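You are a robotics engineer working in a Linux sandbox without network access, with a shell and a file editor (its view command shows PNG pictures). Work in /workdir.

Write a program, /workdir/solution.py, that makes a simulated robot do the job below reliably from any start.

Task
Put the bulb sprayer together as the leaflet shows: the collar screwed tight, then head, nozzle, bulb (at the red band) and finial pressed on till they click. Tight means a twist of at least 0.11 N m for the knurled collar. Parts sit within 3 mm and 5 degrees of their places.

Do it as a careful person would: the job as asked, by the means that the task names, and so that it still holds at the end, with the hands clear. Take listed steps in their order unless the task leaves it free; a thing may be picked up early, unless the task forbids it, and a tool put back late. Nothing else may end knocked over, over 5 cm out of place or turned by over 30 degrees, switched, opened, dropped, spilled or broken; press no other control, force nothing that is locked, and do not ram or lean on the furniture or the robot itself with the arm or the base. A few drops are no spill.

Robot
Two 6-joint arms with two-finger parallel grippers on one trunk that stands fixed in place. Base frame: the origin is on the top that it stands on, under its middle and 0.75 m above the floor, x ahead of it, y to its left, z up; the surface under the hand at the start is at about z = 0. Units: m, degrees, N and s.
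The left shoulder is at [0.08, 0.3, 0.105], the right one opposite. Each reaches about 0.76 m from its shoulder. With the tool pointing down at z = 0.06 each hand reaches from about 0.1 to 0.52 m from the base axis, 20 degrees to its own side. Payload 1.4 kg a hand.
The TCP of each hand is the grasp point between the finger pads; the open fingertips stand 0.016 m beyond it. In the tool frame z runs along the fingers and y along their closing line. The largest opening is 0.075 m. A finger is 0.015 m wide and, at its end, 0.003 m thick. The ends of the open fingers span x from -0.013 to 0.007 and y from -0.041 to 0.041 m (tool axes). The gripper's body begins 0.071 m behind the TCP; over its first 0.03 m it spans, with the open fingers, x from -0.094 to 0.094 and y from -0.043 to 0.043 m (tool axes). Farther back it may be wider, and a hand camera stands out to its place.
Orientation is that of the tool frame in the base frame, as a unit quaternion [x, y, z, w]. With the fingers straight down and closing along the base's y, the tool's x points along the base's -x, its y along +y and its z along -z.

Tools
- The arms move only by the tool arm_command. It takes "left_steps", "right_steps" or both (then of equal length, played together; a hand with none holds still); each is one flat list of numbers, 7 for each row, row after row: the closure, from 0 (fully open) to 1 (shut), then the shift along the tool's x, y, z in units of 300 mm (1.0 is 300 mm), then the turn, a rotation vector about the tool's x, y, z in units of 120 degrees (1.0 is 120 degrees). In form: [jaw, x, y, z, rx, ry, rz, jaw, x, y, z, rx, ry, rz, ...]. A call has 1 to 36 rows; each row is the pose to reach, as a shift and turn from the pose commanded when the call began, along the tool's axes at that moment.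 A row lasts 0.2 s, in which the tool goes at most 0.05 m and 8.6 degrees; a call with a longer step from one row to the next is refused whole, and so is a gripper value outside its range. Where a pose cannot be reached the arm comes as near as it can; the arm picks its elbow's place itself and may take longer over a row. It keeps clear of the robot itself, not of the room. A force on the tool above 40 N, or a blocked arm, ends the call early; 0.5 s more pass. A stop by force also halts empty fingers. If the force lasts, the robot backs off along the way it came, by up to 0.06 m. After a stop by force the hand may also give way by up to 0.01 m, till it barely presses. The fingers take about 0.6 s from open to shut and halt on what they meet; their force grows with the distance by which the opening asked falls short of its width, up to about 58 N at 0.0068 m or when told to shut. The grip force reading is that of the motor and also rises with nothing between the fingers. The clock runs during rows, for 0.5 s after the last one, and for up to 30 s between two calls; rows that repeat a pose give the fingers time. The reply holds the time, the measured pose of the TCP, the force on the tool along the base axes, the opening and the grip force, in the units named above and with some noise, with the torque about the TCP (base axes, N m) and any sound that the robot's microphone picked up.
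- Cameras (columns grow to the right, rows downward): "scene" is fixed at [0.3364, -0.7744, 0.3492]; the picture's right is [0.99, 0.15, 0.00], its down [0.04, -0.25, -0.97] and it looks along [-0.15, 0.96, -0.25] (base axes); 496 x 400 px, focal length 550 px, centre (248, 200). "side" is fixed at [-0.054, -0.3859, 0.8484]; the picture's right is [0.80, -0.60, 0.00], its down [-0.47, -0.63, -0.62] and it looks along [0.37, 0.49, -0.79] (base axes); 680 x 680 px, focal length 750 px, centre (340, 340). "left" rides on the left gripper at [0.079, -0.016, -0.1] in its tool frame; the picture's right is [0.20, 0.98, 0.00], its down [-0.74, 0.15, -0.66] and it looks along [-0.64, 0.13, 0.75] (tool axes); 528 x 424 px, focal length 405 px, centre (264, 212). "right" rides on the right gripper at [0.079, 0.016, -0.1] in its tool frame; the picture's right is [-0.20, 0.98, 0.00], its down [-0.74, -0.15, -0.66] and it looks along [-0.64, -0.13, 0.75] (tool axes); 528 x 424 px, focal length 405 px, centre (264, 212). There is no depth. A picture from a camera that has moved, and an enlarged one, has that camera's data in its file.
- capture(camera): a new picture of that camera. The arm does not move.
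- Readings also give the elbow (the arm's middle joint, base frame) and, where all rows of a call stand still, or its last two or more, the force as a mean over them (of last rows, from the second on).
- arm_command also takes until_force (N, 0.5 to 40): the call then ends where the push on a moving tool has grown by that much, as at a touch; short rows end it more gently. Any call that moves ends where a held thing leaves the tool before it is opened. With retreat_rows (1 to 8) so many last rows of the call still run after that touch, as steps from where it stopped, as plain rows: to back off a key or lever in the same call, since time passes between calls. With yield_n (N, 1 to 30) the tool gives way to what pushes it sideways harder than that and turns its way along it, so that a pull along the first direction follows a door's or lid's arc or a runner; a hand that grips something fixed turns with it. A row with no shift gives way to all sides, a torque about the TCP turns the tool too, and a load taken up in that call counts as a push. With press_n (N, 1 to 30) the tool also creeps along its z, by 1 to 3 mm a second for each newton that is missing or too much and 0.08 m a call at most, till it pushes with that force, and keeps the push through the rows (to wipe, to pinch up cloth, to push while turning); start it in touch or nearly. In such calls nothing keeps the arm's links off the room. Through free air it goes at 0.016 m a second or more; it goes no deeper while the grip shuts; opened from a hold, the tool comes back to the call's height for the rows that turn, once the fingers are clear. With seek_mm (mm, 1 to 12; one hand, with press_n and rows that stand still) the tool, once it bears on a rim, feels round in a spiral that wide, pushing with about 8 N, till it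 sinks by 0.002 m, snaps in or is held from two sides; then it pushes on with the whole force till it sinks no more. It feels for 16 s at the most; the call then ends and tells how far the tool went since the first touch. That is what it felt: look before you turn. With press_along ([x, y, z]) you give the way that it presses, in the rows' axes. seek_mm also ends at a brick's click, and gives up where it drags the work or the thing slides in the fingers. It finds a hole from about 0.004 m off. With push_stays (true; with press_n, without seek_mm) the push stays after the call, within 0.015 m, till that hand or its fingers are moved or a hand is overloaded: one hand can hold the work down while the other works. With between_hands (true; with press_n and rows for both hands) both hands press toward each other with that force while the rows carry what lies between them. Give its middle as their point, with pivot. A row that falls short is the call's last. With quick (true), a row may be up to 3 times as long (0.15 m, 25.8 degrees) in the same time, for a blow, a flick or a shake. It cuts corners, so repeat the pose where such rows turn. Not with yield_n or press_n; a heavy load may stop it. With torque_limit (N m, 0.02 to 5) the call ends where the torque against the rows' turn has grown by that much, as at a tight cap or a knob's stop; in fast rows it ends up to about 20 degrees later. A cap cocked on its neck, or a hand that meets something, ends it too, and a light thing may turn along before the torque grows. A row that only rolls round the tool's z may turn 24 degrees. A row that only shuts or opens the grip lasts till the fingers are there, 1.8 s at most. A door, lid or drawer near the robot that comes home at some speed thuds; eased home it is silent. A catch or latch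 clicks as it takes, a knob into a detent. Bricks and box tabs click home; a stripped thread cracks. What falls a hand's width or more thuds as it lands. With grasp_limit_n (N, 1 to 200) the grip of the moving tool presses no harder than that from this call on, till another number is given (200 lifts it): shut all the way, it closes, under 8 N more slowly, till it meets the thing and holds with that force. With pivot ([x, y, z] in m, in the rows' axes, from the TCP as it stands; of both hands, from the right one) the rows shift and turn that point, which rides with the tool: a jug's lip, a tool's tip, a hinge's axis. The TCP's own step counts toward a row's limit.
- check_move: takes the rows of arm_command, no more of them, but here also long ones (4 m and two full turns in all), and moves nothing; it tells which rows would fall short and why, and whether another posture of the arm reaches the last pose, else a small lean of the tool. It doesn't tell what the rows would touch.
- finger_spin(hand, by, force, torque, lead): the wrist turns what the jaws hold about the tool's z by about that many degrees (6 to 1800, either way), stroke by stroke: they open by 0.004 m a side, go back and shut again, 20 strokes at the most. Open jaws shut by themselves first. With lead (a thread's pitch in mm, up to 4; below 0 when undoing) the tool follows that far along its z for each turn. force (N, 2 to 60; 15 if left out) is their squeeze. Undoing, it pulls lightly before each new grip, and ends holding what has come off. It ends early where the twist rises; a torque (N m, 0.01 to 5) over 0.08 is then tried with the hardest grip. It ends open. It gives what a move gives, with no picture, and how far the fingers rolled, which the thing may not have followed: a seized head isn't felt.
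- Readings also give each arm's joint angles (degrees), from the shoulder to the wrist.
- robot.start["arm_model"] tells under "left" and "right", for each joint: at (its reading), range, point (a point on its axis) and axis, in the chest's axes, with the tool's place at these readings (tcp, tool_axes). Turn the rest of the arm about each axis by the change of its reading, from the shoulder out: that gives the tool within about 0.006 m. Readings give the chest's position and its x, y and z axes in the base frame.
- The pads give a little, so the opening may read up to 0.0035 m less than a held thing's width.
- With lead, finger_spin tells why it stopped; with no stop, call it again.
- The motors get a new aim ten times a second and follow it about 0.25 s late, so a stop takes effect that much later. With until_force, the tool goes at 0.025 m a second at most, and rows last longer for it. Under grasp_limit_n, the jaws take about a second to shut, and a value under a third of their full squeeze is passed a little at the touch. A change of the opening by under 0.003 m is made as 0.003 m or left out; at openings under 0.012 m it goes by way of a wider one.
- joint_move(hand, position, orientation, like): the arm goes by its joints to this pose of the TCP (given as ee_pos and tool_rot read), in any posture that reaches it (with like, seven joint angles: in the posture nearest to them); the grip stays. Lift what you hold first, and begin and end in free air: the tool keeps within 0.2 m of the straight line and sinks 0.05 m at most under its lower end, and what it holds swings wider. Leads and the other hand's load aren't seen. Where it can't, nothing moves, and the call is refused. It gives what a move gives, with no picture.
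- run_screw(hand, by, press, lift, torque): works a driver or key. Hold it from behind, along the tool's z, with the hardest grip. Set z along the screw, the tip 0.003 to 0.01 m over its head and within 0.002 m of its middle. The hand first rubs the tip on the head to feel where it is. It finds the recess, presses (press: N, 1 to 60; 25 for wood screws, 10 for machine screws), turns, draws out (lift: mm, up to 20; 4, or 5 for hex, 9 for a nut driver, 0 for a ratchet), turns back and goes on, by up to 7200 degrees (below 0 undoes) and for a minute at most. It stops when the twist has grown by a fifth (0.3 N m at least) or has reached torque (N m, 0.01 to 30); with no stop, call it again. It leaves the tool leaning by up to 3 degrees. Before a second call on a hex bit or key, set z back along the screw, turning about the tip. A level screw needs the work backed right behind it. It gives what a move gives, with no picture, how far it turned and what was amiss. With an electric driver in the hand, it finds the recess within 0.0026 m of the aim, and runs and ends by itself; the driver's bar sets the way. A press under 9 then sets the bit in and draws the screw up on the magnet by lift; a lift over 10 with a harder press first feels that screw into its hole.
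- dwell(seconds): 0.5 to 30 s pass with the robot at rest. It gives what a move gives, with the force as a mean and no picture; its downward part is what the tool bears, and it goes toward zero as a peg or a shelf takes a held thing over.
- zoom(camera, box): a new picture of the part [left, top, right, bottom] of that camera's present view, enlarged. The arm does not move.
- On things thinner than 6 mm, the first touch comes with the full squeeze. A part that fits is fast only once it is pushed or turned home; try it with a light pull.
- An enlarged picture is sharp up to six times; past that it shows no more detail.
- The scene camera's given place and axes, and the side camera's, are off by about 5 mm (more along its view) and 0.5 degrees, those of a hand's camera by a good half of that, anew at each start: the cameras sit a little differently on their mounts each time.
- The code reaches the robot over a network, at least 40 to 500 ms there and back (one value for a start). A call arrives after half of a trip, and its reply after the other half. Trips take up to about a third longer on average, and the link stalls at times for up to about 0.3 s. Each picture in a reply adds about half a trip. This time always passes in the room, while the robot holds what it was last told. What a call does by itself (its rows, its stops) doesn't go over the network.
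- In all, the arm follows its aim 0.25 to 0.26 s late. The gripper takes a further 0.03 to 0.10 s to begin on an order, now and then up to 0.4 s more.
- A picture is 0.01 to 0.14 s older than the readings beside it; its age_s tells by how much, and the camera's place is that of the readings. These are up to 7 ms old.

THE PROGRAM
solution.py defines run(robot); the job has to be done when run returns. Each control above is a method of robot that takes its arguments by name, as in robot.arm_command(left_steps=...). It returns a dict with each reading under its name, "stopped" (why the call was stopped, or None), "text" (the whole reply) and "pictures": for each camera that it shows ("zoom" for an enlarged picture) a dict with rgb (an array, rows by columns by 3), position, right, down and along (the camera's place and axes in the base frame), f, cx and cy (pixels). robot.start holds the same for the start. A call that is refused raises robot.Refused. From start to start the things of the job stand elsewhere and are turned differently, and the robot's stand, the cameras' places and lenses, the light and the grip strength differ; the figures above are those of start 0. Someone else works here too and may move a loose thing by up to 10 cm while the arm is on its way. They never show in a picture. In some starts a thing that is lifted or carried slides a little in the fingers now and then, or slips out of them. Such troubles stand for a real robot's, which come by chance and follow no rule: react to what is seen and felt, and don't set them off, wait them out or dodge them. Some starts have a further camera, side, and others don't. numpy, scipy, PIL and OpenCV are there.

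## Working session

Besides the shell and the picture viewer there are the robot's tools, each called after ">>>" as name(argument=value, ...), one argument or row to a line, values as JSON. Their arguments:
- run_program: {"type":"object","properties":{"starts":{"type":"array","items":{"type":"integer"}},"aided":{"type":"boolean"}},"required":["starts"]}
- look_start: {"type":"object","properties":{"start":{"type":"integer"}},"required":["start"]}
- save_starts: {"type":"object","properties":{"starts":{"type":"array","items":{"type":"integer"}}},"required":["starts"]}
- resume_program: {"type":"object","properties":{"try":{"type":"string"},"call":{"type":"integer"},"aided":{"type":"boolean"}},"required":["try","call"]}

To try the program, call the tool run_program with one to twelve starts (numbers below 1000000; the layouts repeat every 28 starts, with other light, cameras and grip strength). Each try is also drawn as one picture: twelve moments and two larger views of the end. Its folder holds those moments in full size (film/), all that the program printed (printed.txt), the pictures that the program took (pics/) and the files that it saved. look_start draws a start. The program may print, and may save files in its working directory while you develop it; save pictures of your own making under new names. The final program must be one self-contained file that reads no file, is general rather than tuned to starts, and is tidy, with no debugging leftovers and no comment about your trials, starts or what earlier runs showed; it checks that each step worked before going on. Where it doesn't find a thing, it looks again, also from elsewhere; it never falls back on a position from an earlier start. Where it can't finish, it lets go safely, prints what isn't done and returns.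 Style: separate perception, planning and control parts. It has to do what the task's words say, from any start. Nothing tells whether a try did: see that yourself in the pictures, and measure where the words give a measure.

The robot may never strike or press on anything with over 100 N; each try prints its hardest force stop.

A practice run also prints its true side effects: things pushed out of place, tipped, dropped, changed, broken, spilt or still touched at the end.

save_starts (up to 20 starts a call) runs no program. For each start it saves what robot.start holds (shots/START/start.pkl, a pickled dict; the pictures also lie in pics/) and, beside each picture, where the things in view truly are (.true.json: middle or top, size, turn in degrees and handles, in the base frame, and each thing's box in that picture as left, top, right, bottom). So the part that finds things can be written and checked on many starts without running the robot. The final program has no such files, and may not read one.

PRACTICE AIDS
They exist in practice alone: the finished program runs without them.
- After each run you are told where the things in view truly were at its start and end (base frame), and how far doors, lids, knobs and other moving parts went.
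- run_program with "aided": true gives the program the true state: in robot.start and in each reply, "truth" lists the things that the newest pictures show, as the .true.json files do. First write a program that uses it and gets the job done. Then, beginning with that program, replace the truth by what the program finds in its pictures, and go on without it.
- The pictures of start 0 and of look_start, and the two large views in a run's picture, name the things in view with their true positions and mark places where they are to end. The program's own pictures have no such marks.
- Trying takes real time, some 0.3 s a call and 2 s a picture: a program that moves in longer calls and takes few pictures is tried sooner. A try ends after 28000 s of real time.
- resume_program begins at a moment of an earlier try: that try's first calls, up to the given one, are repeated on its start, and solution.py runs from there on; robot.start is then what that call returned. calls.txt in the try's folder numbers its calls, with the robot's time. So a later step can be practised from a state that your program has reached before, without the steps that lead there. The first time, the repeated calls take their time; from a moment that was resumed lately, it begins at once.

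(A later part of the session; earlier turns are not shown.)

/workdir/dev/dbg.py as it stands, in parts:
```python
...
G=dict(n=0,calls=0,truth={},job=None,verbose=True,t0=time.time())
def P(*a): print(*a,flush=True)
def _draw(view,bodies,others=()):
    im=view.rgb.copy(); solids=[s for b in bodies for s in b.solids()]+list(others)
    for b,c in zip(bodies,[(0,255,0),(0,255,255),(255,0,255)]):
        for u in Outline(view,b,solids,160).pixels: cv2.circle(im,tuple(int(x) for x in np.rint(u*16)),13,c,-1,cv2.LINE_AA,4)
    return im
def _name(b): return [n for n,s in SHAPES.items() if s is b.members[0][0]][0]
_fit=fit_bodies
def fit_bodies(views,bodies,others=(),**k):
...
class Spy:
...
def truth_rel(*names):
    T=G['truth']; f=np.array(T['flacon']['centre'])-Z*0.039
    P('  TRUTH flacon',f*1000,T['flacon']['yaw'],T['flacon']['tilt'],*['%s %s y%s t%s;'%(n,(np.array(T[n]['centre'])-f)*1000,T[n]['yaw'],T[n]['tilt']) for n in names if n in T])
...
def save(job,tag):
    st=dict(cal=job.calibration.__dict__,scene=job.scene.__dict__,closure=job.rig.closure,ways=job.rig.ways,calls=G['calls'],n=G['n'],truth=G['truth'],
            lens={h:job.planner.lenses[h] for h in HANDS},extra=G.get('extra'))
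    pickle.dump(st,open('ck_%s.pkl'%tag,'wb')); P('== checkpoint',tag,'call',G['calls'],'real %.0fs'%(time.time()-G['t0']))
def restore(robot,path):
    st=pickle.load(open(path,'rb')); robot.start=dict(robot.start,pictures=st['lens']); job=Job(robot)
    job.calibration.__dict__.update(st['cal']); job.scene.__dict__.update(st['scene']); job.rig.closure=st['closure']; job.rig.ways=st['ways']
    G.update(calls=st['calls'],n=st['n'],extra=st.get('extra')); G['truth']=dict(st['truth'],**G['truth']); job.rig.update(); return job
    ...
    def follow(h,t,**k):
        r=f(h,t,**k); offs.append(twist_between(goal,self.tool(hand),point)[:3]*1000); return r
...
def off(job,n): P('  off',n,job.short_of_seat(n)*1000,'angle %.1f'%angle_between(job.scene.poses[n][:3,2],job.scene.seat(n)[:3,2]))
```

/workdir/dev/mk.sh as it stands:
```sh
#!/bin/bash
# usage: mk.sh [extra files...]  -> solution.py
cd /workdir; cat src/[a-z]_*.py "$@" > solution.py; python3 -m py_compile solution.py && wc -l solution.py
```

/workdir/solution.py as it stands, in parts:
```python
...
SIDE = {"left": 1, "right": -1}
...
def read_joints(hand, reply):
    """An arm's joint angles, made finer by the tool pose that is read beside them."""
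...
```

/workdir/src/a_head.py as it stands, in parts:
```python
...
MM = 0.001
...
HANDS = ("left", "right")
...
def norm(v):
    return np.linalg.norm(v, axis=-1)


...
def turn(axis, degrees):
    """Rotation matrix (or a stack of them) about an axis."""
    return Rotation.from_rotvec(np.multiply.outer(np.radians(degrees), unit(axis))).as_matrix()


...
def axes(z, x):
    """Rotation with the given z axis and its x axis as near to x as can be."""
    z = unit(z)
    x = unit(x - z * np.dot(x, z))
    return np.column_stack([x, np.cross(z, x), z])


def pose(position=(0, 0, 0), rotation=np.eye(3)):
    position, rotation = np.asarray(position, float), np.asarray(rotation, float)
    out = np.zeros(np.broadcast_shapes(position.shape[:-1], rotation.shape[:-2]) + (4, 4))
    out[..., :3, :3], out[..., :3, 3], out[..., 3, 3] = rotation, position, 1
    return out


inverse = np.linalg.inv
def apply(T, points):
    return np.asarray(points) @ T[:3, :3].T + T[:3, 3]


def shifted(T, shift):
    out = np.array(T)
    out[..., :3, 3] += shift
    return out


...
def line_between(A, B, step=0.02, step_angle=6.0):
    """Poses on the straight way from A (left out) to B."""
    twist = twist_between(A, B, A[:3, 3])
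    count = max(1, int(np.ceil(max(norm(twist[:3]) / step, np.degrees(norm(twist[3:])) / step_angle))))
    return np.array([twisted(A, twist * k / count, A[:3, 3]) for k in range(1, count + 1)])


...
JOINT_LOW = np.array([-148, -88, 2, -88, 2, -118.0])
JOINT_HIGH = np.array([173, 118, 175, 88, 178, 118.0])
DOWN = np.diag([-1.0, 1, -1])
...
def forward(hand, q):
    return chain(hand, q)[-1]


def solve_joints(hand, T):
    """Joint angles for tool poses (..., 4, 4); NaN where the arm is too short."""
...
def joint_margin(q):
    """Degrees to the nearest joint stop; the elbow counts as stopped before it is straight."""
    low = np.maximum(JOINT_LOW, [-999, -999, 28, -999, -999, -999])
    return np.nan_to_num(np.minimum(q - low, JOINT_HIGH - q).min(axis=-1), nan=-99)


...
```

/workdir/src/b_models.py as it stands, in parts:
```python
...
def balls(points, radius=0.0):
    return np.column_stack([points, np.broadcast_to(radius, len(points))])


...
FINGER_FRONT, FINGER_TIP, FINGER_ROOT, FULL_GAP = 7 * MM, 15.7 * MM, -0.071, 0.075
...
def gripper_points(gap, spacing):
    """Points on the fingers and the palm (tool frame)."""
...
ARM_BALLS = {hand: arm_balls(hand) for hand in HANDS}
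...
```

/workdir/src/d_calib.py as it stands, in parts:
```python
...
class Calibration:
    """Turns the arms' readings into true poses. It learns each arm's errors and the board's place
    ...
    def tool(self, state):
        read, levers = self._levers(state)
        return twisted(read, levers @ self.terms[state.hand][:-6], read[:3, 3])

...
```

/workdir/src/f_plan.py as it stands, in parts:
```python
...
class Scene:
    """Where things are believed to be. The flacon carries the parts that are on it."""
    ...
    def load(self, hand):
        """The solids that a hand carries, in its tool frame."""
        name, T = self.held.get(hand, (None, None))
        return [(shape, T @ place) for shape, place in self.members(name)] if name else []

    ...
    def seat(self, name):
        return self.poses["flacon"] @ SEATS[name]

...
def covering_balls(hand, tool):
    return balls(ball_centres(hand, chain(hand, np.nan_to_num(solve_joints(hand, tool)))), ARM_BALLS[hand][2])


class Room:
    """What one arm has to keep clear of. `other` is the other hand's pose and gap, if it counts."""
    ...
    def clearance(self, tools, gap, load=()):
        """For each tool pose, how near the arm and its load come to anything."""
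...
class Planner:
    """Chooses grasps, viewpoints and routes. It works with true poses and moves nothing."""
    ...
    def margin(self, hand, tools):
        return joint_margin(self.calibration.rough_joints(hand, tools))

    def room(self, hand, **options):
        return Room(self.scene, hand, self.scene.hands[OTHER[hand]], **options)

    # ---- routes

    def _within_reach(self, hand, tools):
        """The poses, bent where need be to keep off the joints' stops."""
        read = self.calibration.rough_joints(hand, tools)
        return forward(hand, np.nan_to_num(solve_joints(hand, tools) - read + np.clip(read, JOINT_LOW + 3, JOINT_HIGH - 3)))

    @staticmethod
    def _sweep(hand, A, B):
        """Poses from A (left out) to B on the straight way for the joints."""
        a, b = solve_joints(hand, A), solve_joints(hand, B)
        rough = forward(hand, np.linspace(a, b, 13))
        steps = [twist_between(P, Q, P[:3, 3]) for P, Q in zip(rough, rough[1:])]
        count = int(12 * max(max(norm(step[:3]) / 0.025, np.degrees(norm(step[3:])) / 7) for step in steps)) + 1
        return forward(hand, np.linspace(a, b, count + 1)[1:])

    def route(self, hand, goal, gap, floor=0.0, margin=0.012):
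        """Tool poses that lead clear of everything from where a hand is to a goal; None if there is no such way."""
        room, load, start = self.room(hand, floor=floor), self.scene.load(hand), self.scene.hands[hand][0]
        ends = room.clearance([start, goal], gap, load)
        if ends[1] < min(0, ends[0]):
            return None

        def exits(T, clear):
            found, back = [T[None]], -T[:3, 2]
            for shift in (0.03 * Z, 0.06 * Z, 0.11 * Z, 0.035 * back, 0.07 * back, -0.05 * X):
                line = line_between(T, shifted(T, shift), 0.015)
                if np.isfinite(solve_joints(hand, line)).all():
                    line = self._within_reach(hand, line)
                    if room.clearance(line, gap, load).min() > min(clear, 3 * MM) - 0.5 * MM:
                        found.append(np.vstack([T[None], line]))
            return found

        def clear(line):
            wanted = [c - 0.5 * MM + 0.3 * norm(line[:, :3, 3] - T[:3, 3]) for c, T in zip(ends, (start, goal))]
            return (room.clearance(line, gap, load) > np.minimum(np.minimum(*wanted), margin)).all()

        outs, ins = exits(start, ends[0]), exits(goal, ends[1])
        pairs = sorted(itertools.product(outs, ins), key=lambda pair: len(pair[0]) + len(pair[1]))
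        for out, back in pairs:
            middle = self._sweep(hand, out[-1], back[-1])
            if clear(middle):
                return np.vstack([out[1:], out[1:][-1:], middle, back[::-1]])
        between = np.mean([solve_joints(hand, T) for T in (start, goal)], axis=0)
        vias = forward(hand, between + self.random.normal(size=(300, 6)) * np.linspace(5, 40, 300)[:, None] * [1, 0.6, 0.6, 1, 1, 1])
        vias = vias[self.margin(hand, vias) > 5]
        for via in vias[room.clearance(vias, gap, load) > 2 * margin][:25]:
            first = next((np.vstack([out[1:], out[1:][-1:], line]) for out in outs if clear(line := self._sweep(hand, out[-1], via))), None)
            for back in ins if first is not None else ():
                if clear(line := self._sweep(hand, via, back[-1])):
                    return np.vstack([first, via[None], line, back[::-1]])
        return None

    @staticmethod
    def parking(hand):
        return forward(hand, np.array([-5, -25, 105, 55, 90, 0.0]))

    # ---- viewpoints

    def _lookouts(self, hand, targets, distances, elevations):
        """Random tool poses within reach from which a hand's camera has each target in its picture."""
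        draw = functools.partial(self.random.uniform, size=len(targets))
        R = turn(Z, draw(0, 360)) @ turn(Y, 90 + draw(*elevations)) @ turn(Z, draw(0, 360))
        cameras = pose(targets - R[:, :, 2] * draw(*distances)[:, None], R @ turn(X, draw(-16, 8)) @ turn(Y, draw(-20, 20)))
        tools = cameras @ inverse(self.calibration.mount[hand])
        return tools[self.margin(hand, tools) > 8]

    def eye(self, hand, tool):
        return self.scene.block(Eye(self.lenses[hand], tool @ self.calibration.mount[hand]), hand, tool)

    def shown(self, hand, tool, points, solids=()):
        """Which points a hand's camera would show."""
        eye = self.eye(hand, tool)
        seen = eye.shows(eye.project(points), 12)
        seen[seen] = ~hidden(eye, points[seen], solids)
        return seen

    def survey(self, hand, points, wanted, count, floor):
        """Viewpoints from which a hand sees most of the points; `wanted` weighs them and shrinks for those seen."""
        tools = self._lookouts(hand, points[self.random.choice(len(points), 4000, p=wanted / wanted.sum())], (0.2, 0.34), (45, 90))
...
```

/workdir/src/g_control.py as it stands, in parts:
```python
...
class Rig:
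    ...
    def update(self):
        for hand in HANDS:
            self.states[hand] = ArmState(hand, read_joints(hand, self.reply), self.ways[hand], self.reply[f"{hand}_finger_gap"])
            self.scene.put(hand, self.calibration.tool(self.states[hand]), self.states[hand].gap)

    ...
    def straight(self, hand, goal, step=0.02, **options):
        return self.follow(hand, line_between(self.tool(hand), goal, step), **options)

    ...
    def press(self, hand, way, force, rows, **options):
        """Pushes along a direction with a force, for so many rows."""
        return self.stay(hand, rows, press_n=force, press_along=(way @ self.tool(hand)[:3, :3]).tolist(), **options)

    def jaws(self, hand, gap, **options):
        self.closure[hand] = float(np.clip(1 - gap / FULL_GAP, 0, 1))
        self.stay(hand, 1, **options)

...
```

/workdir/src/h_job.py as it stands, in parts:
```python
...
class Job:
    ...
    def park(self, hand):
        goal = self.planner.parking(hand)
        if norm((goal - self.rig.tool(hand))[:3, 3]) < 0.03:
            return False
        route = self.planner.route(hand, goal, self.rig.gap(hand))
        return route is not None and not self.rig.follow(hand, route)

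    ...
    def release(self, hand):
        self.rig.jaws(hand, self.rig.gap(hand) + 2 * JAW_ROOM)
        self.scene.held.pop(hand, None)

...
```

>>> resume_program(
  try="014_start9",
  call=146,
  aided=true,
)

```text
start 9: the program ran to its end; ended at 285 s after 12 calls; force stops 0; side effects: at collar is still touched; picture: runs/018_start9/film.png
truly, at the start (base frame, m): cut glass flacon middle [0.258, -0.027, 0.048], turned -38.0 degrees; fluted neck ring middle [0.313, 0.264, 0.014], turned -101.0 degrees; dip tube middle [0.308, 0.22, 0.052], turned -90.0 degrees; knurled collar middle [0.34, 0.147, 0.017], turned -18.0 degrees; spray head middle [0.2, -0.138, 0.017], turned -112.0 degrees; spray nozzle middle [0.218, -0.211, 0.023], turned 167.0 degrees; netted bulb middle [0.328, -0.184, 0.029], turned 92.0 degrees; enamel finial middle [0.261, 0.182, 0.017], turned -80.0 degrees; sprayer leaflet middle [0.533, 0.013, 0.133], turned -87.0 degrees; sprayer kit board middle [0.263, 0.0, 0.036], turned -90.0 degrees
truly, at the end (base frame, m): cut glass flacon middle [0.242, 0.019, 0.048], turned 7.0 degrees; fluted neck ring middle [0.243, 0.019, 0.07], turned -137.0 degrees; dip tube middle [0.243, 0.019, 0.067], turned -118.0 degrees; knurled collar middle [0.242, 0.019, 0.088], turned 168.0 degrees; spray head middle [0.2, -0.138, 0.017], turned -112.0 degrees; spray nozzle middle [0.218, -0.211, 0.023], turned 167.0 degrees; netted bulb middle [0.328, -0.184, 0.029], turned 92.0 degrees; enamel finial middle [0.263, 0.183, 0.017], turned -23.0 degrees; sprayer kit board middle [0.263, 0.0, 0.036], turned -90.0 degrees; sprayer leaflet middle [0.533, 0.013, 0.133], turned -87.0 degrees
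   #147 271s arm_command {'press_n': 4, 'press_along': [0.0076920369907545975, 0.007233813310497788, 0.9999442507019686]} l F[ 2.9 -1.4 10.8] T[0.1, 0.05, 0.01] gap27.0  
  off collar [-0.6 -0.3 11.1] angle 0.9
  fit020 collar d[ 0.2  0.5 -1.7] a0.6 s0.76 c0.97 n189; flacon d[-1.2 -1.5  0.5] a0.0 s0.45 c0.87 n22; views [ 1.5 -2.4  1.2]
  off collar [ 1.7 -0.   9. ] angle 1.5
  TRUTH flacon [242.  19.   9.] 7.0 0 collar [ 1.  0. 86.] y167.0 t1;
   #152 276s arm_command {} l F[-3.2  2.8 -1.5] T[0.02, 0.03, 0.02] gap39.2  left hand out of reach, approached as far as the arm can: row 3 (row 3: the arm would meet the other arm; short by 0.001 m and 6.0 degrees)
[49.3, 13.2, 0.0, 94.4, 71.7, 90.4, 87.9]
== checkpoint c2 call 152 real 14s
   #153 280s finger_spin {'hand': 'left', 'by': 360, 'force': 15, 'torque': 0.15, 'lead': 2} l F[-0.7 -1.   0.6] T[0.05, 0.06, 0.0] gap27.3 STOP fingers rolled: 0.0 | strokes: 0 | stopped: the wrist has no room to roll
[49.5, 13.3, 0.0, 94.3, 72.0, 90.5, 87.9] [242.9  21.2 101.8]
  TRUTH flacon [242.  19.   9.] 7.0 0 collar [ 0.  0. 79.] y168.0 t0;
   #155 282s finger_spin {'hand': 'left', 'by': 360, 'force': 15, 'torque': 0.15, 'lead': 2} l F[ 2.7 -3.3  1.1] T[-0.05, -0.02, -0.01] gap27.3 STOP fingers rolled: 0.0 | strokes: 0 | stopped: the wrist has no room to roll
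[49.5, 13.4, 0.0, 94.2, 72.1, 90.5, 87.8] [243.   21.2 101.9]
  TRUTH flacon [242.  19.   9.] 7.0 0 collar [ 0.  0. 79.] y168.0 t0;
   #157 284s finger_spin {'hand': 'left', 'by': 360, 'force': 15, 'torque': 0.15, 'lead': 2} l F[ 1.9 -3.7  2.7] T[0.14, 0.06, -0.04] gap27.3 STOP fingers rolled: 0.0 | strokes: 0 | stopped: the wrist has no room to roll
[49.2, 13.2, 0.0, 94.5, 71.8, 90.4, 87.7] [243.9  22.  101.8]
  TRUTH flacon [242.  19.   9.] 7.0 0 collar [ 0.  0. 79.] y168.0 t0;
```

```bash
cd /workdir && cat >> dev/off.py <<'E'
def load_ck(path):
    st=pickle.load(open(path,'rb')); cal=Calibration(); cal.__dict__.update(st['cal']); sc=Scene(); sc.__dict__.update(st['scene'])
    return sc,Planner(sc,cal,st['lens'])
E
cat > tmp/r1.py <<'E'
exec(open('dev/off.py').read())
sc,pl=load_ck('runs/018_start9/ck_c2.pkl')
h='right'; room=pl.room(h); print(room.clearance([sc.hands[h][0],pl.parking(h)],FULL_GAP))
for b,g in room.groups:
    r=copy.copy(room); r.groups=[(b,g)]; print(b.round(3),r.clearance([sc.hands[h][0]],FULL_GAP))
t=time.time(); r=pl.route(h,pl.parking(h),FULL_GAP); print(None if r is None else len(r),time.time()-t)
print(sc.hands[h][0], solve_joints(h,sc.hands[h][0]), solve_joints('left',sc.hands['left'][0]))
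E
python3 tmp/r1.py
```

```text
[0.0318 0.035 ]
[[ 0.218 -0.21   0.023  0.017]] [0.035]
[[ 0.328 -0.19   0.029  0.049]] [0.035]
[[0.24  0.017 0.044 0.047]] [0.035]
[[0.24  0.017 0.073 0.017]] [0.035]
[[0.24  0.017 0.083 0.053]] [0.035]
[[0.241 0.019 0.098 0.015]] [0.035]
[[ 0.202 -0.138  0.018  0.023]] [0.035]
[[0.261 0.186 0.018 0.015]] [0.035]
[[0.307 0.221 0.048 0.041]] [0.035]
[[ 0.218 -0.21   0.014  0.014]] [0.035]
[[ 0.328 -0.177  0.014  0.031]] [0.035]
[[-0.024  0.     0.11   0.153]] [0.035]
[[0.189 0.121 0.262 0.372]] [0.0318]
[[0.267 0.041 0.142 0.098]] [0.035]
None 0.9786534309387207
[[-0.9185  0.0352  0.3939  0.1057]
 [ 0.0752  0.9934  0.0866  0.0771]
 [-0.3882  0.1092 -0.9151  0.147 ]
 [ 0.      0.      0.      1.    ]] [ 86.7048  17.913   78.2351  77.0541 112.8469  88.6359] [49.33   12.9352 95.3617 71.3502 90.7113 88.7833]
```

View /workdir/runs/018_start9/film.png

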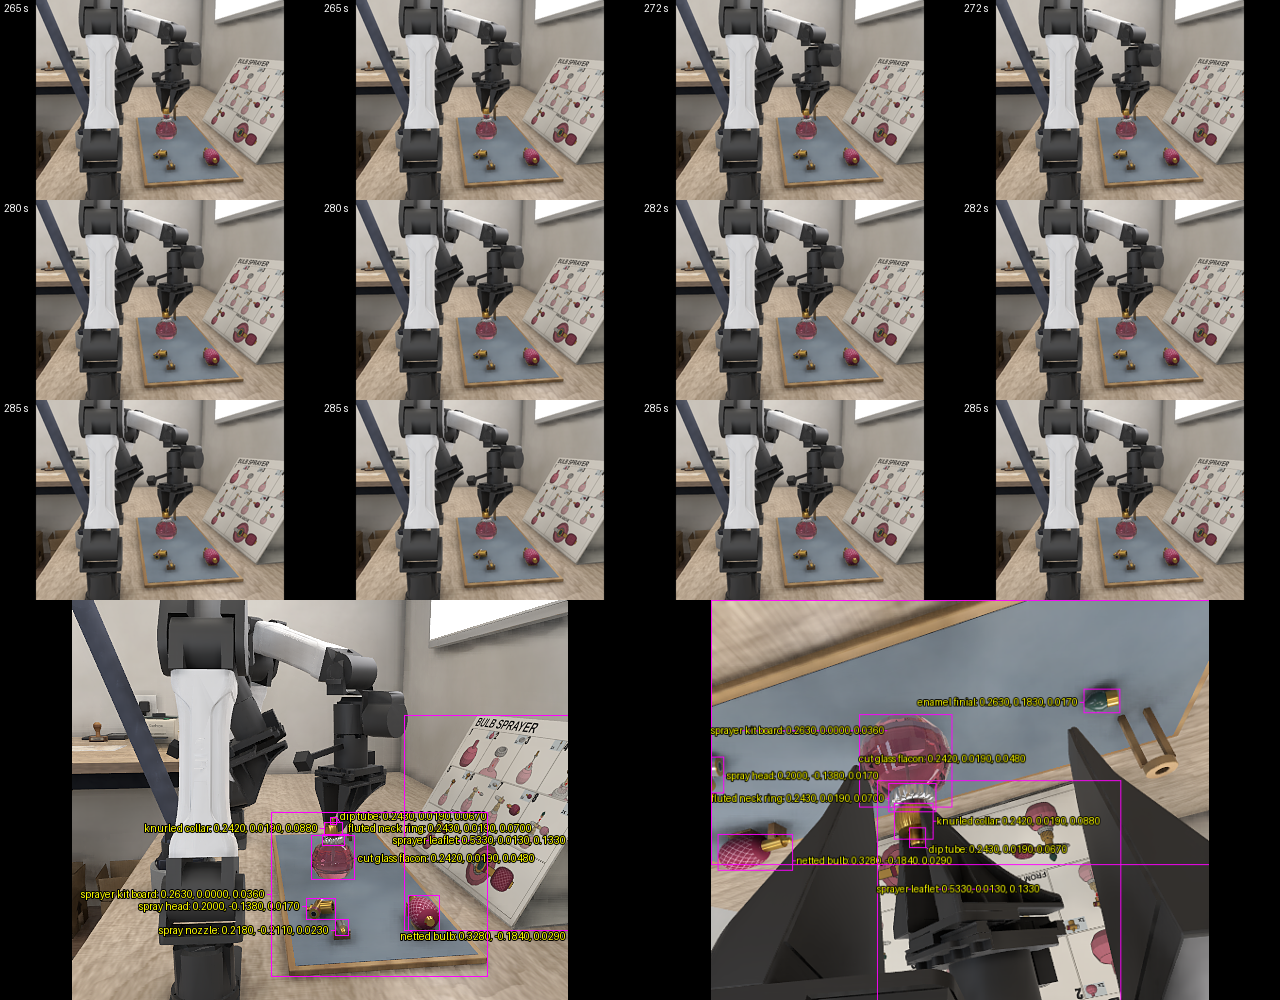

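```bash
cd /workdir && python3 - <<'E'
s=open('src/f_plan.py').read()
a=s.index('    @staticmethod\n    def _sweep'); b=s.index('    @staticmethod\n    def parking')
s=s[:a]+'''    @staticmethod
    def _sweep(hand, a, b):
        """Joint angles from a (left out) to b, a row's length apart."""
        rough = forward(hand, np.linspace(a, b, 9))
        steps = norm(np.diff(rough[:, :3, 3], axis=0)), Rotation.from_matrix(inverse(rough[:-1, :3, :3]) @ rough[1:, :3, :3]).magnitude()
        return np.linspace(a, b, int(8 * max(steps[0].max() / 0.025, np.degrees(steps[1].max()) / 7)) + 2)[1:]

    def _search(self, hand, starts, goals, free_part):
        """Grows a tree of joint angles from each end till the two meet. Returns the corners of the way, or None."""
        trees = [[[q] for q in starts], [[q] for q in goals]]

        def grow(tree, target):
            way = min(tree, key=lambda way: norm((way[-1] - target) * [1, 1, 0.8, 0.5, 0.4, 0.25]))
            line = self._sweep(hand, way[-1], target)
            count = free_part(line)
            if count:
                tree.append(way + [line[count - 1]])
            return count == len(line)

        for k in range(160):
            tree, other = trees[k % 2], trees[1 - k % 2]
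            target = tree[self.random.integers(len(tree))][-1] + self.random.normal(size=6) * [25, 20, 20, 30, 30, 40]
            grow(tree, np.clip(target, np.maximum(JOINT_LOW, [-100, -60, 30, -90, 0, -120]) + 8, JOINT_HIGH - 8))
            if grow(other, tree[-1][-1]):
                corners = trees[0][-1] + trees[1][-1][-2::-1]
                short = [0]
                while short[-1] < len(corners) - 1:
                    lines = ((j, self._sweep(hand, corners[short[-1]], corners[j])) for j in range(len(corners) - 1, short[-1] + 1, -1))
                    short.append(next((j for j, line in lines if free_part(line) == len(line)), short[-1] + 1))
                return [corners[j] for j in short]
        return None

    def route(self, hand, goal, gap, floor=0.0, margin=0.012):
        """Tool poses that lead clear of everything from where a hand is to a goal; None if there is no such way."""
        room, load, start = self.room(hand, floor=floor), self.scene.load(hand), self.scene.hands[hand][0]
        ends = room.clearance([start, goal], gap, load)
        if ends[1] < min(0, ends[0]) or self.margin(hand, goal) < 0:
            return None

        def exits(T, clear):
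            found, back = [T[None]], -T[:3, 2]
            for shift in (0.03 * Z, 0.06 * Z, 0.11 * Z, 0.035 * back, 0.07 * back, -0.05 * X):
                line = line_between(T, shifted(T, shift), 0.015)
                if np.isfinite(solve_joints(hand, line)).all():
                    line = self._within_reach(hand, line)
                    if room.clearance(line, gap, load).min() > min(clear, 3 * MM) - 0.5 * MM:
                        found.append(np.vstack([T[None], line]))
            return [(solve_joints(hand, line[-1]), line) for line in found]

        def free_part(joints):
            tools = forward(hand, joints)
            wanted = [c - 0.5 * MM + 0.3 * norm(tools[:, :3, 3] - T[:3, 3]) for c, T in zip(ends, (start, goal))]
            return np.argmin(np.r_[room.clearance(tools, gap, load) > np.minimum(np.minimum(*wanted), margin), False])

        outs, ins = exits(start, ends[0]), exits(goal, ends[1])
        pairs = sorted(itertools.product(outs, ins), key=lambda pair: len(pair[0][1]) + len(pair[1][1]))
        corners = next(([a, b] for (a, _), (b, _) in pairs if free_part(line := self._sweep(hand, a, b)) == len(line)), None)
        corners = corners or self._search(hand, [q for q, _ in outs], [q for q, _ in ins], free_part)
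        if corners is None:
            return None
        out, back = (next(line for q, line in side if q is corner) for side, corner in ((outs, corners[0]), (ins, corners[-1])))
        legs = [out[1:]] + [forward(hand, self._sweep(hand, a, b)) for a, b in zip(corners, corners[1:])]
        return np.vstack([np.vstack([leg, leg[-1:]]) for leg in legs] + [back[-2::-1]])

'''+s[b:]
open('src/f_plan.py','w').write(s)
E
cat > tmp/r1.py <<'E'
exec(open('dev/off.py').read())
sc,pl=load_ck('runs/018_start9/ck_c2.pkl')
h='right'
for k in range(5):
    t=time.time(); r=pl.route(h,pl.parking(h),FULL_GAP); print(None if r is None else (len(r),pl.room(h).clearance(r,FULL_GAP).min()),time.time()-t)
E
python3 tmp/r1.py
cat > dev/x6.py <<'E'
def run(robot):
    job=Job(robot); sc,rig,pl=job.scene,job.rig,job.planner
    rng=np.random.default_rng(0); log=[]
    start={h:forward(h,rig.states[h].q) for h in HANDS}
    def rows(h,q):
        S=inverse(start[h])@forward(h,np.linspace(rig.states[h].q,q,2)[1:])
        return np.column_stack([np.full(len(S),0.7),S[:,:3,3]/0.3,np.degrees(Rotation.from_matrix(S[:,:3,:3]).as_rotvec())/120]).ravel().tolist()
    sc.board=pose([0.5,0,-0.3])
    n=0
    while n<6:
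        c=np.array([0.25,0.02,0.12]); T={}
        for h in HANDS:
            while 1:
                R=turn(Z,rng.uniform(0,360))@turn(Y,rng.uniform(0,80))@turn(Z,rng.uniform(0,360))@DOWN
                T[h]=pose(c+rng.normal(size=3)*0.02-R[:,2]*0.012,R)
                if joint_margin(solve_joints(h,T[h]))>6: break
        cl=Room(sc,'left',(T['right'],0.0225),floor=-1).clearance(T['left'],0.0225)[0]
        if cl<-0.01: continue
        n+=1
        r=robot.check_move(**{h+'_steps':rows(h,solve_joints(h,T[h])) for h in HANDS}); P(cl*1000,list(r.keys()),r['text'])
E
dev/mk.sh dev/dbg.py dev/x6.py
```

```text
(51, np.float64(0.014717570775663637)) 0.4103968143463135
(77, np.float64(0.027789153055641995)) 0.8517191410064697
(62, np.float64(0.015614852837931119)) 0.8909294605255127
(55, np.float64(0.015896775005908234)) 0.3963043689727783
(63, np.float64(0.01772198570973487)) 0.8223340511322021
1665 solution.py
```

>>> run_program(
  starts=[9],
)

```text
start 9: the simulator could not run this start; take another
```

>>> run_program(
  starts=[12],
  aided=true,
)

```text
start 12: the simulator could not run this start; take another
```

```bash
cd /workdir; ps aux --sort=-%cpu | head -5 | cut -c1-200; ls runs | tail -4; cat > tmp/r2.py <<'E'
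exec(open('dev/off.py').read())
sc=Scene(); sc.board=pose([0.5,0,-0.3])
print(Room(sc,'left',(Planner.parking('right'),0.0225),floor=-1).clearance(Planner.parking('left'),0.0225))
E
timeout 20 python3 tmp/r2.py
python3 - <<'E'
s=open('dev/dbg.py').read()
s=s.replace("def P(*a): print(*a,flush=True)","""def P(*a): print(*a,flush=True)
import threading
def watchdog(seconds):
    def bark():
        print('WATCHDOG',flush=True); import faulthandler,sys; faulthandler.dump_traceback(file=sys.stdout); os._exit(3)
    if G.get('dog'): G['dog'].cancel()
    G['dog']=threading.Timer(seconds,bark); G['dog'].daemon=True; G['dog'].start()
watchdog(420)""")
open('dev/dbg.py','w').write(s)
E
```

```text
USER       PID %CPU %MEM    VSZ   RSS TTY      STAT START   TIME COMMAND
root         1  0.2  0.3  65460 13268 ?        S<Ll Dec25   2:05 /process_api --firecracker-init --addr 0.0.0.0:2024 --max-ws-buffer-size 32768 --block-local-connections --log-vsock-port 5002 --contro
root      3626  0.0  0.0      0     0 ?        I    15:16   0:00 [kdamond.0]
root        41  0.0  0.0      0     0 ?        S    Dec25   0:05 [kcompactd0]
017_start9
018_start9
019_start9
020_start12
[-0.5899]
```

```bash
cd /workdir && cat > dev/x5.py <<'E'
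def tr(job,*n):
    job.rig.robot.capture(camera='scene'); truth_rel(*n)
def run(robot):
    watchdog(150)
    robot=Spy(robot); job=restore(robot,'/workdir/runs/014_start9/ck_collar_on.pkl'); sc,rig,pl=job.scene,job.rig,job.planner
    h='left'
    rig.press(h,-Z,4,15); job.release(h); P(job.park('right'))
    T=rig.tool(h); sc.poses.pop('collar'); sc.fitted.append('collar')
    centre=apply(sc.seat('collar'),Z*(3.8+9+4)*MM)
    goal=pose(centre,axes(-Z,T[:3,0])); rig.straight(h,goal); P(rig.reply['left_joint angles']); save(job,'c2')
    for k in range(5):
        rig.jaws(h,0); tr(job,'collar')
        T=rig.tool(h); line=[pose(T[:3,3],turn(Z,-a)@T[:3,:3]) for a in np.arange(8,161,8)]
        rig.follow(h,line,press_n=12 if k else 5,torque_limit=0.3); P(rig.reply['left_joint angles'],rig.tool(h)[:3,3]*1000); tr(job,'collar')
        rig.jaws(h,0.04); centre=np.r_[rig.tool(h)[:2,3],centre[2]]
        rig.straight(h,pose(centre,goal[:3,:3])); P(rig.tool(h)[:3,3]*1000)
E
dev/mk.sh dev/dbg.py dev/x5.py
```

```text
1668 solution.py
```

>>> resume_program(
  try="014_start9",
  call=146,
  aided=true,
)

```text
start 9: the program ran to its end; ended at 296 s after 34 calls; force stops 0; side effects: none; picture: runs/021_start9/film.png
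truly, at the start (base frame, m): cut glass flacon middle [0.258, -0.027, 0.048], turned -38.0 degrees; fluted neck ring middle [0.313, 0.264, 0.014], turned -101.0 degrees; dip tube middle [0.308, 0.22, 0.052], turned -90.0 degrees; knurled collar middle [0.34, 0.147, 0.017], turned -18.0 degrees; spray head middle [0.2, -0.138, 0.017], turned -112.0 degrees; spray nozzle middle [0.218, -0.211, 0.023], turned 167.0 degrees; netted bulb middle [0.328, -0.184, 0.029], turned 92.0 degrees; enamel finial middle [0.261, 0.182, 0.017], turned -80.0 degrees; sprayer leaflet middle [0.533, 0.013, 0.133], turned -87.0 degrees; sprayer kit board middle [0.263, 0.0, 0.036], turned -90.0 degrees
truly, at the end (base frame, m): cut glass flacon middle [0.242, 0.019, 0.048], turned 7.0 degrees; fluted neck ring middle [0.242, 0.02, 0.07], turned -137.0 degrees; dip tube middle [0.242, 0.019, 0.067], turned -117.0 degrees; knurled collar middle [0.242, 0.019, 0.088], turned 159.0 degrees; spray head middle [0.2, -0.138, 0.017], turned -112.0 degrees; spray nozzle middle [0.218, -0.211, 0.023], turned 167.0 degrees; netted bulb middle [0.328, -0.184, 0.029], turned 92.0 degrees; enamel finial middle [0.263, 0.183, 0.017], turned -23.0 degrees; sprayer kit board middle [0.263, 0.0, 0.036], turned -90.0 degrees; sprayer leaflet middle [0.533, 0.013, 0.133], turned -87.0 degrees
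eet the robot's body; short by 0.0 m and 8.0 degrees)
[49.2, 11.3, 0.0, 96.3, 71.6, 89.8, 96.9] [242.6  21.7 104.5]
  TRUTH flacon [242.  19.   9.] 6.0 0 collar [ 0.  0. 79.] y160.0 t0;
   #162 283s arm_command {} l F[ 0.4 -0.6  1.4] T[0.01, 0.05, 0.01] gap39.7  left hand out of reach, approached as far as the arm can: row 1 (row 1: the arm would meet the other arm; short by 0.008 m and 2.0 degrees)
[242.3  22.1 104. ]
  TRUTH flacon [242.  19.   9.] 6.0 0 collar [ 0.  0. 79.] y159.0 t0;
   #165 285s arm_command {'press_n': 12, 'torque_limit': 0.3} l F[-3.3  2.8  1.4] T[-0.01, -0.02, 0.01] gap26.7  left hand out of reach, approached as far as the arm can: row 1 (row 1: the arm would meet the robot's body; short by 0.0 m and 8.0 degrees)
[49.1, 11.3, 0.0, 96.4, 71.5, 89.8, 96.9] [243.1  21.8 104. ]
  TRUTH flacon [242.  19.   9.] 6.0 0 collar [ 0.  0. 79.] y159.0 t0;
   #168 287s arm_command {} l F[ 1.  -0.3 -1.2] T[0.04, -0.01, 0.0] gap39.7  left hand out of reach, approached as far as the arm can: row 1 (row 1: the arm would meet the other arm; short by 0.008 m and 2.0 degrees)
[243.   21.9 104.1]
  TRUTH flacon [242.  19.   9.] 6.0 0 collar [ 0.  0. 79.] y159.0 t0;
   #171 289s arm_command {'press_n': 12, 'torque_limit': 0.3} l F[-0.7 -0.1  0.2] T[0.04, 0.02, 0.01] gap26.7  left hand out of reach, approached as far as the arm can: row 1 (row 1: the arm would meet the robot's body; short by 0.0 m and 8.0 degrees)
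[49.2, 11.3, 0.0, 96.4, 71.5, 89.8, 96.9] [243.   21.6 104.1]
  TRUTH flacon [242.  19.   9.] 6.0 0 collar [ 0.  0. 79.] y159.0 t0;
   #174 292s arm_command {} l F[-0.8  0.5 -0.1] T[-0.02, -0.01, 0.04] gap39.7  left hand out of reach, approached as far as the arm can: row 1 (row 1: the arm would meet the other arm; short by 0.009 m and 2.0 degrees)
[243.   21.6 104.1]
  TRUTH flacon [242.  19.   9.] 7.0 0 collar [ 0.  0. 79.] y159.0 t0;
   #177 294s arm_command {'press_n': 12, 'torque_limit': 0.3} l F[-0.9  0.6 -0.3] T[0.09, -0.02, 0.0] gap26.7  left hand out of reach, approached as far as the arm can: row 1 (row 1: the arm would meet the robot's body; short by 0.0 m and 8.0 degrees)
[49.2, 11.3, 0.0, 96.4, 71.4, 89.8, 96.9] [243.   21.4 104.1]
  TRUTH flacon [242.  19.   9.] 7.0 0 collar [ 0.  0. 79.] y159.0 t0;
   #180 296s arm_command {} l F[-0.6  0.   0.6] T[-0.02, 0.02, 0.0] gap39.7  left hand out of reach, approached as far as the arm can: row 1 (row 1: the arm would meet the other arm; short by 0.008 m and 2.0 degrees)
[243.   21.5 104. ]
```

```bash
cd /workdir; cat $(ls -d runs/* | tail -1)/printed.txt | cut -c1-330
```

```text
   #147 269s arm_command {'press_n': 4, 'press_along': [0.009564409782842452, 0.00663184617080141, 0.9999322680471274]} l F[ 0.6 -0.9  8.1] T[0.05, 0.01, 0.03] gap27.0  
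   #149 272s arm_command {} r F[ 0.8 -6.7 -4.6] T[0.06, 0.01, 0.01] gap75.1  right hand out of reach, approached as far as the arm can: row 3 (row 3: the arm would meet the other arm; short by 0.008 m and 1.0 degrees)
False
   #150 273s arm_command {} l F[0.3 0.2 1.9] T[0.03, 0.0, 0.01] gap38.9  left hand out of reach, approached as far as the arm can: row 1 (row 1: the arm would meet the other arm; short by 0.013 m and 1.0 degrees)
[49.3, 11.0, 0.0, 96.5, 71.8, 89.8, 98.5]
== checkpoint c2 call 150 real 301s
  TRUTH flacon [242.  19.   9.] 7.0 0 collar [ 0.  0. 79.] y161.0 t0;
   #153 276s arm_command {'press_n': 5, 'torque_limit': 0.3} l F[-2.8  2.3 -1.1] T[0.0, 0.01, 0.04] gap26.7  left hand out of reach, approached as far as the arm can: row 1 (row 1: the arm would meet the robot's body; short by 0.0 m and 6.0 degrees)
[49.2, 11.2, 0.0, 96.2, 71.7, 89.8, 97.3] [242.9  21.6 105.2]
  TRUTH flacon [242.  19.   9.] 6.0 0 collar [ 0.  0. 79.] y160.0 t0;
   #156 278s arm_command {} l F[-0.7  0.6  0.4] T[0.01, 0.02, 0.03] gap39.7  left hand out of reach, approached as far as the arm can: row 1 (row 1: the arm would meet the other arm; short by 0.009 m and 1.0 degrees)
[242.5  22.  104.7]
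  TRUTH flacon [242.  19.   9.] 6.0 0 collar [ 0.  0. 79.] y160.0 t0;
   #159 280s arm_command {'press_n': 12, 'torque_limit': 0.3} l F[-0.2  0.6  2.6] T[0.14, 0.03, 0.0] gap26.7  left hand out of reach, approached as far as the arm can: row 1 (row 1: the arm would meet the robot's body; short by 0.0 m and 8.0 degrees)
[49.2, 11.3, 0.0, 96.3, 71.6, 89.8, 96.9] [242.6  21.7 104.5]
  TRUTH flacon [242.  19.   9.] 6.0 0 collar [ 0.  0. 79.] y160.0 t0;
   #162 283s arm_command {} l F[ 0.4 -0.6  1.4] T[0.01, 0.05, 0.01] gap39.7  left hand out of reach, approached as far as the arm can: row 1 (row 1: the arm would meet the other arm; short by 0.008 m and 2.0 degrees)
[242.3  22.1 104. ]
  TRUTH flacon [242.  19.   9.] 6.0 0 collar [ 0.  0. 79.] y159.0 t0;
   #165 285s arm_command {'press_n': 12, 'torque_limit': 0.3} l F[-3.3  2.8  1.4] T[-0.01, -0.02, 0.01] gap26.7  left hand out of reach, approached as far as the arm can: row 1 (row 1: the arm would meet the robot's body; short by 0.0 m and 8.0 degrees)
[49.1, 11.3, 0.0, 96.4, 71.5, 89.8, 96.9] [243.1  21.8 104. ]
  TRUTH flacon [242.  19.   9.] 6.0 0 collar [ 0.  0. 79.] y159.0 t0;
   #168 287s arm_command {} l F[ 1.  -0.3 -1.2] T[0.04, -0.01, 0.0] gap39.7  left hand out of reach, approached as far as the arm can: row 1 (row 1: the arm would meet the other arm; short by 0.008 m and 2.0 degrees)
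[243.   21.9 104.1]
  TRUTH flacon [242.  19.   9.] 6.0 0 collar [ 0.  0. 79.] y159.0 t0;
   #171 289s arm_command {'press_n': 12, 'torque_limit': 0.3} l F[-0.7 -0.1  0.2] T[0.04, 0.02, 0.01] gap26.7  left hand out of reach, approached as far as the arm can: row 1 (row 1: the arm would meet the robot's body; short by 0.0 m and 8.0 degrees)
[49.2, 11.3, 0.0, 96.4, 71.5, 89.8, 96.9] [243.   21.6 104.1]
  TRUTH flacon [242.  19.   9.] 6.0 0 collar [ 0.  0. 79.] y159.0 t0;
   #174 292s arm_command {} l F[-0.8  0.5 -0.1] T[-0.02, -0.01, 0.04] gap39.7  left hand out of reach, approached as far as the arm can: row 1 (row 1: the arm would meet the other arm; short by 0.009 m and 2.0 degrees)
[243.   21.6 104.1]
  TRUTH flacon [242.  19.   9.] 7.0 0 collar [ 0.  0. 79.] y159.0 t0;
   #177 294s arm_command {'press_n': 12, 'torque_limit': 0.3} l F[-0.9  0.6 -0.3] T[0.09, -0.02, 0.0] gap26.7  left hand out of reach, approached as far as the arm can: row 1 (row 1: the arm would meet the robot's body; short by 0.0 m and 8.0 degrees)
[49.2, 11.3, 0.0, 96.4, 71.4, 89.8, 96.9] [243.   21.4 104.1]
  TRUTH flacon [242.  19.   9.] 7.0 0 collar [ 0.  0. 79.] y159.0 t0;
   #180 296s arm_command {} l F[-0.6  0.   0.6] T[-0.02, 0.02, 0.0] gap39.7  left hand out of reach, approached as far as the arm can: row 1 (row 1: the arm would meet the other arm; short by 0.008 m and 2.0 degrees)
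[243.   21.5 104. ]
```

```bash
cd /workdir && cat > dev/x6.py <<'E'
def samples(seed,count):
    rng=np.random.default_rng(seed); out=[]
    def some(h,c,spread):
        n=400; R=turn(Z,rng.uniform(0,360,n))@turn(Y,rng.uniform(0,75,n))@turn(Z,rng.uniform(0,360,n))@DOWN
        T=pose(c+rng.normal(size=(n,3))*spread-R[:,:,2]*0.012,R)
        line=np.array([shifted(T,Y*SIDE[h]*d) for d in np.linspace(0.13,-0.02,26)])
        good=np.flatnonzero((joint_margin(solve_joints(h,line))>4).all(0))
        return line[:,good[0]] if len(good) else None
    for k in range(count):
        c=np.array([rng.uniform(0.2,0.3),rng.uniform(-0.05,0.05),0.12]) if k%5 else np.array([rng.uniform(0.06,0.14),0,0.13])
        L={h:some(h,c,0.02) for h in HANDS}
        if any(v is None for v in L.values()): continue
        if k%5==0: h=HANDS[k%2]; L[h]=np.array([Planner.parking(h)]*26)
        out.append((L,rng.choice([0.0,0.75])))
    return out
def run(robot):
    watchdog(140); t0=time.time()
    start={h:forward(h,read_joints(h,robot.start)) for h in HANDS}; log=[]
    def rows(h,line,jaw):
        q=np.linspace(read_joints(h,robot.start),solve_joints(h,line[0]),5)[1:-1]
        S=inverse(start[h])@np.vstack([forward(h,q),line])
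        return np.column_stack([np.full(len(S),jaw),S[:,:3,3]/0.3,np.degrees(Rotation.from_matrix(S[:,:3,:3]).as_rotvec())/120]).ravel().tolist()
    for L,jaw in samples(int(abs(robot.start['left_ee_pos'][1])*1e4)+int(robot.start['pictures']['left']['f']*10),260):
        if time.time()-t0>75: break
        try: r=robot.check_move(**{h+'_steps':rows(h,L[h],jaw) for h in HANDS})
        except robot.Refused as e: P('refused',str(e)[:200]); continue
        log.append((L,jaw,r['text']))
    pickle.dump(log,open('guard.pkl','wb')); P(len(log),time.time()-t0)
    for l in log[1:3]: P(l[2][:500])
E
dev/mk.sh dev/dbg.py dev/x6.py; timeout 60 python3 -c "
exec(open('solution.py').read()); t=time.time(); print(len(samples(0,260)),time.time()-t)"
```

```text
1681 solution.pyTraceback (most recent call last):
  File "<string>", line 2, in <module>
    exec(open('solution.py').read()); t=time.time(); print(len(samples(0,260)),time.time()-t)
                                                               ~~~~~~~^^^^^^^
  File "<string>", line 1663, in samples
  File "<string>", line 1659, in some
  File "<string>", line 135, in solve_joints
  File "<string>", line 49, in turn
  File "scipy/spatial/transform/_rotation.pyx", line 1280, in scipy.spatial.transform._rotation.Rotation.from_rotvec
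ValueError: Expected `rot_vec` to have shape (3,) or (N, 3), got (26, 400, 3)
```

```bash
cd /workdir && sed -i 's/(joint_margin(solve_joints(h,line))>4).all(0)/(joint_margin(solve_joints(h,line[::5].reshape(-1,4,4)))>4).reshape(6,-1).all(0)/' dev/x6.py && dev/mk.sh dev/dbg.py dev/x6.py; timeout 60 python3 -c "
exec(open('solution.py').read()); t=time.time(); print(len(samples(0,260)),time.time()-t)"
```

```text
1681 solution.py
260 1.0825753211975098
```

>>> run_program(
  starts=[9,12],
  aided=true,
)

```text
start 9: the program ran to its end; ended at 28 s after 157 calls; force stops 0; side effects: none; picture: runs/022_start9/film.png
truly, at the start (base frame, m): cut glass flacon middle [0.258, -0.027, 0.048], turned -38.0 degrees; fluted neck ring middle [0.313, 0.264, 0.014], turned -101.0 degrees; dip tube middle [0.308, 0.22, 0.052], turned -90.0 degrees; knurled collar middle [0.34, 0.147, 0.017], turned -18.0 degrees; spray head middle [0.2, -0.138, 0.017], turned -112.0 degrees; spray nozzle middle [0.218, -0.211, 0.023], turned 167.0 degrees; netted bulb middle [0.328, -0.184, 0.029], turned 92.0 degrees; enamel finial middle [0.261, 0.182, 0.017], turned -80.0 degrees; sprayer leaflet middle [0.533, 0.013, 0.133], turned -87.0 degrees; sprayer kit board middle [0.263, 0.0, 0.036], turned -90.0 degrees
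truly, at the end (base frame, m): cut glass flacon middle [0.258, -0.027, 0.048], turned -38.0 degrees; fluted neck ring middle [0.313, 0.264, 0.014], turned -101.0 degrees; dip tube middle [0.308, 0.22, 0.052], turned -90.0 degrees; knurled collar middle [0.34, 0.147, 0.017], turned -18.0 degrees; spray head middle [0.2, -0.138, 0.017], turned -112.0 degrees; spray nozzle middle [0.218, -0.211, 0.023], turned 167.0 degrees; netted bulb middle [0.328, -0.184, 0.029], turned 92.0 degrees; enamel finial middle [0.261, 0.182, 0.017], turned -80.0 degrees; sprayer leaflet middle [0.533, 0.013, 0.133], turned -87.0 degrees; sprayer kit board middle [0.263, 0.0, 0.036], turned -90.0 degrees
157 75.35132551193237
left hand would fall short: row 11 (row 11: the arm would meet the other arm; short by 0.006 m and 0.0 degrees; another posture of the arm reaches the last pose)
every row is in reach

start 12: the program ran to its end; ended at 47 s after 114 calls; force stops 0; side effects: none; picture: runs/022_start12/film.png
truly, at the start (base frame, m): cut glass flacon middle [0.209, 0.093, 0.048], turned 51.0 degrees; fluted neck ring middle [0.217, -0.102, 0.014], turned 107.0 degrees; dip tube middle [0.31, 0.227, 0.052], turned -90.0 degrees; knurled collar middle [0.321, 0.137, 0.017], turned -90.0 degrees; spray head middle [0.158, -0.11, 0.017], turned 128.0 degrees; spray nozzle middle [0.223, -0.204, 0.023], turned 167.0 degrees; netted bulb middle [0.333, -0.176, 0.029], turned 92.0 degrees; enamel finial middle [0.262, 0.166, 0.017], turned 162.0 degrees; sprayer leaflet middle [0.509, 0.038, 0.133], turned -88.0 degrees; sprayer kit board middle [0.267, 0.007, 0.036], turned -90.0 degrees
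truly, at the end (base frame, m): cut glass flacon middle [0.209, 0.093, 0.048], turned 51.0 degrees; fluted neck ring middle [0.217, -0.102, 0.014], turned 107.0 degrees; dip tube middle [0.31, 0.227, 0.052], turned -90.0 degrees; knurled collar middle [0.321, 0.137, 0.017], turned -90.0 degrees; spray head middle [0.158, -0.11, 0.017], turned 128.0 degrees; spray nozzle middle [0.223, -0.204, 0.023], turned 167.0 degrees; netted bulb middle [0.333, -0.176, 0.029], turned 92.0 degrees; enamel finial middle [0.262, 0.166, 0.017], turned 162.0 degrees; sprayer leaflet middle [0.509, 0.038, 0.133], turned -88.0 degrees; sprayer kit board middle [0.267, 0.007, 0.036], turned -90.0 degrees
114 75.25857067108154
every row is in reach
every row is in reach
```

```bash
cd /workdir && cat > tmp/g1.py <<'E'
exec(open('dev/off.py').read())
import re,collections
L=sum([pickle.load(open(f,'rb')) for f in glob.glob('runs/022_*/guard.pkl')],[])
print(collections.Counter(re.sub(r'[-\d.]+','#',t)[:110] for _,_,t in L).most_common(12))
D=[]
def pts(h,T,gap):
    return np.vstack([covering_balls(h,T),balls(apply(T,gripper_points(round(gap,3),12*MM)))])
for l,jaw,t in L:
    m=re.findall(r'(left|right) hand would fall short: rows? (\d+)[^(]*\(row \d+: ([^;]*);',t)
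    gap=0.075*(1-jaw)
    if not m: k,why=26,'ok'
    else:
        h,k,why=min(m,key=lambda x:int(x[1])); k=int(k)-4
    if k<1: continue
    def cl(k):
        a,b=(pts(h,l[h][k],gap) for h in HANDS); d=cdist(a[:,:3],b[:,:3])-a[:,3:]-b[:,3]; i,j=np.unravel_index(d.argmin(),d.shape); n=len(ARM_BALLS['left'][0])
        return d.min()*1000,min(i,n),min(j,n)
    D.append((why,l,k,gap))
    D[-1]+=(cl(min(k,25)),)
pickle.dump(D,open('tmp/guard.pkl','wb'))
for why in set(d[0] for d in D):
    c=np.array([d[4][0] for d in D if d[0]==why]); print(why,len(c),np.percentile(c,[0,10,25,50,75,90,100]).round())
print(ARM_BALLS['left'][0])
by=collections.defaultdict(list)
for d in D:
    if 'other' in d[0]: by[tuple(sorted(map(int,d[4][1:])))].append(round(d[4][0]))
for k in sorted(by): print(k,sorted(by[k]))
E
timeout 100 python3 tmp/g1.py
```

```text
[('every row is in reach', 191), ('left hand would fall short: row # (row #: the arm would meet the other arm; short by # m and # degrees; anothe', 38), ('left hand would fall short: row #, #, #, #, #, #, #, #, #, #, #, #, #, #, #, #, #, #, #, #, #, #, #, #, #, # (', 8), ('right hand would fall short: row # (row #: the arm would meet the other arm; short by # m and # degrees; anoth', 7), ('right hand would fall short: row #, #, #, #, #, #, #, #, #, #, #, #, #, #, #, #, #, #, #, #, #, #, #, #, #, # ', 5), ("left hand would fall short: row #, #, # (row #: the arm would meet the robot's body; short by # m and # degree", 2), ("left hand would fall short: row #, #, #, #, #, # (row #: the arm would meet the robot's body; short by # m and", 2), ('left hand would fall short: row #, #, #, #, #, #, #, #, #, #, #, #, #, #, #, #, #, #, #, #, #, #, #, #, #, #, ', 2), ('left hand would fall short: row #, #, # (row #: the arm would meet the other arm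; short by # m and # degrees; ', 2), ('left hand would fall short: row #, #, #, # (row #: the arm would meet the other arm; short by # m and # degree', 1), ('left hand would fall short: row #, # (row #: the arm would meet the other arm; short by # m and # degrees; ano', 1), ('left hand would fall short: row #, #, #, #, #, #, #, #, #, #, #, #, #, #, #, #, #, #, #, #, #, # (row #: the a', 1)]
the arm would meet the robot's body 9 [105. 122. 142. 207. 227. 238. 242.]
ok 191 [-72. -50. -35. -21.   2. 162. 246.]
the arm would meet the other arm 48 [-34. -32. -22. -11.  -4.   1.   9.]
[0 0 1 1 1 1 1 2 2 2 2 2 2 3 3 3 6 6 6 6 6 6 6]
(14, 14) [-12, -5, -3, -1, 0, 5]
(14, 15) [-7]
(14, 20) [-7]
(14, 22) [-11, -11, -9, -7]
(14, 23) [-14, -14, -11, -2, -2, 3, 8, 9]
(16, 22) [-31, -24]
(16, 23) [-34, -21, -9]
(17, 17) [-34]
(17, 20) [-29]
(17, 22) [-33, -20]
(17, 23) [-34, -32, -32, -31, -30, -26, -19, -14, -13, -6, -6, -4, -2]
(19, 23) [-6]
(20, 20) [-9]
(20, 21) [-14]
(22, 23) [-12, -1, 3]
```

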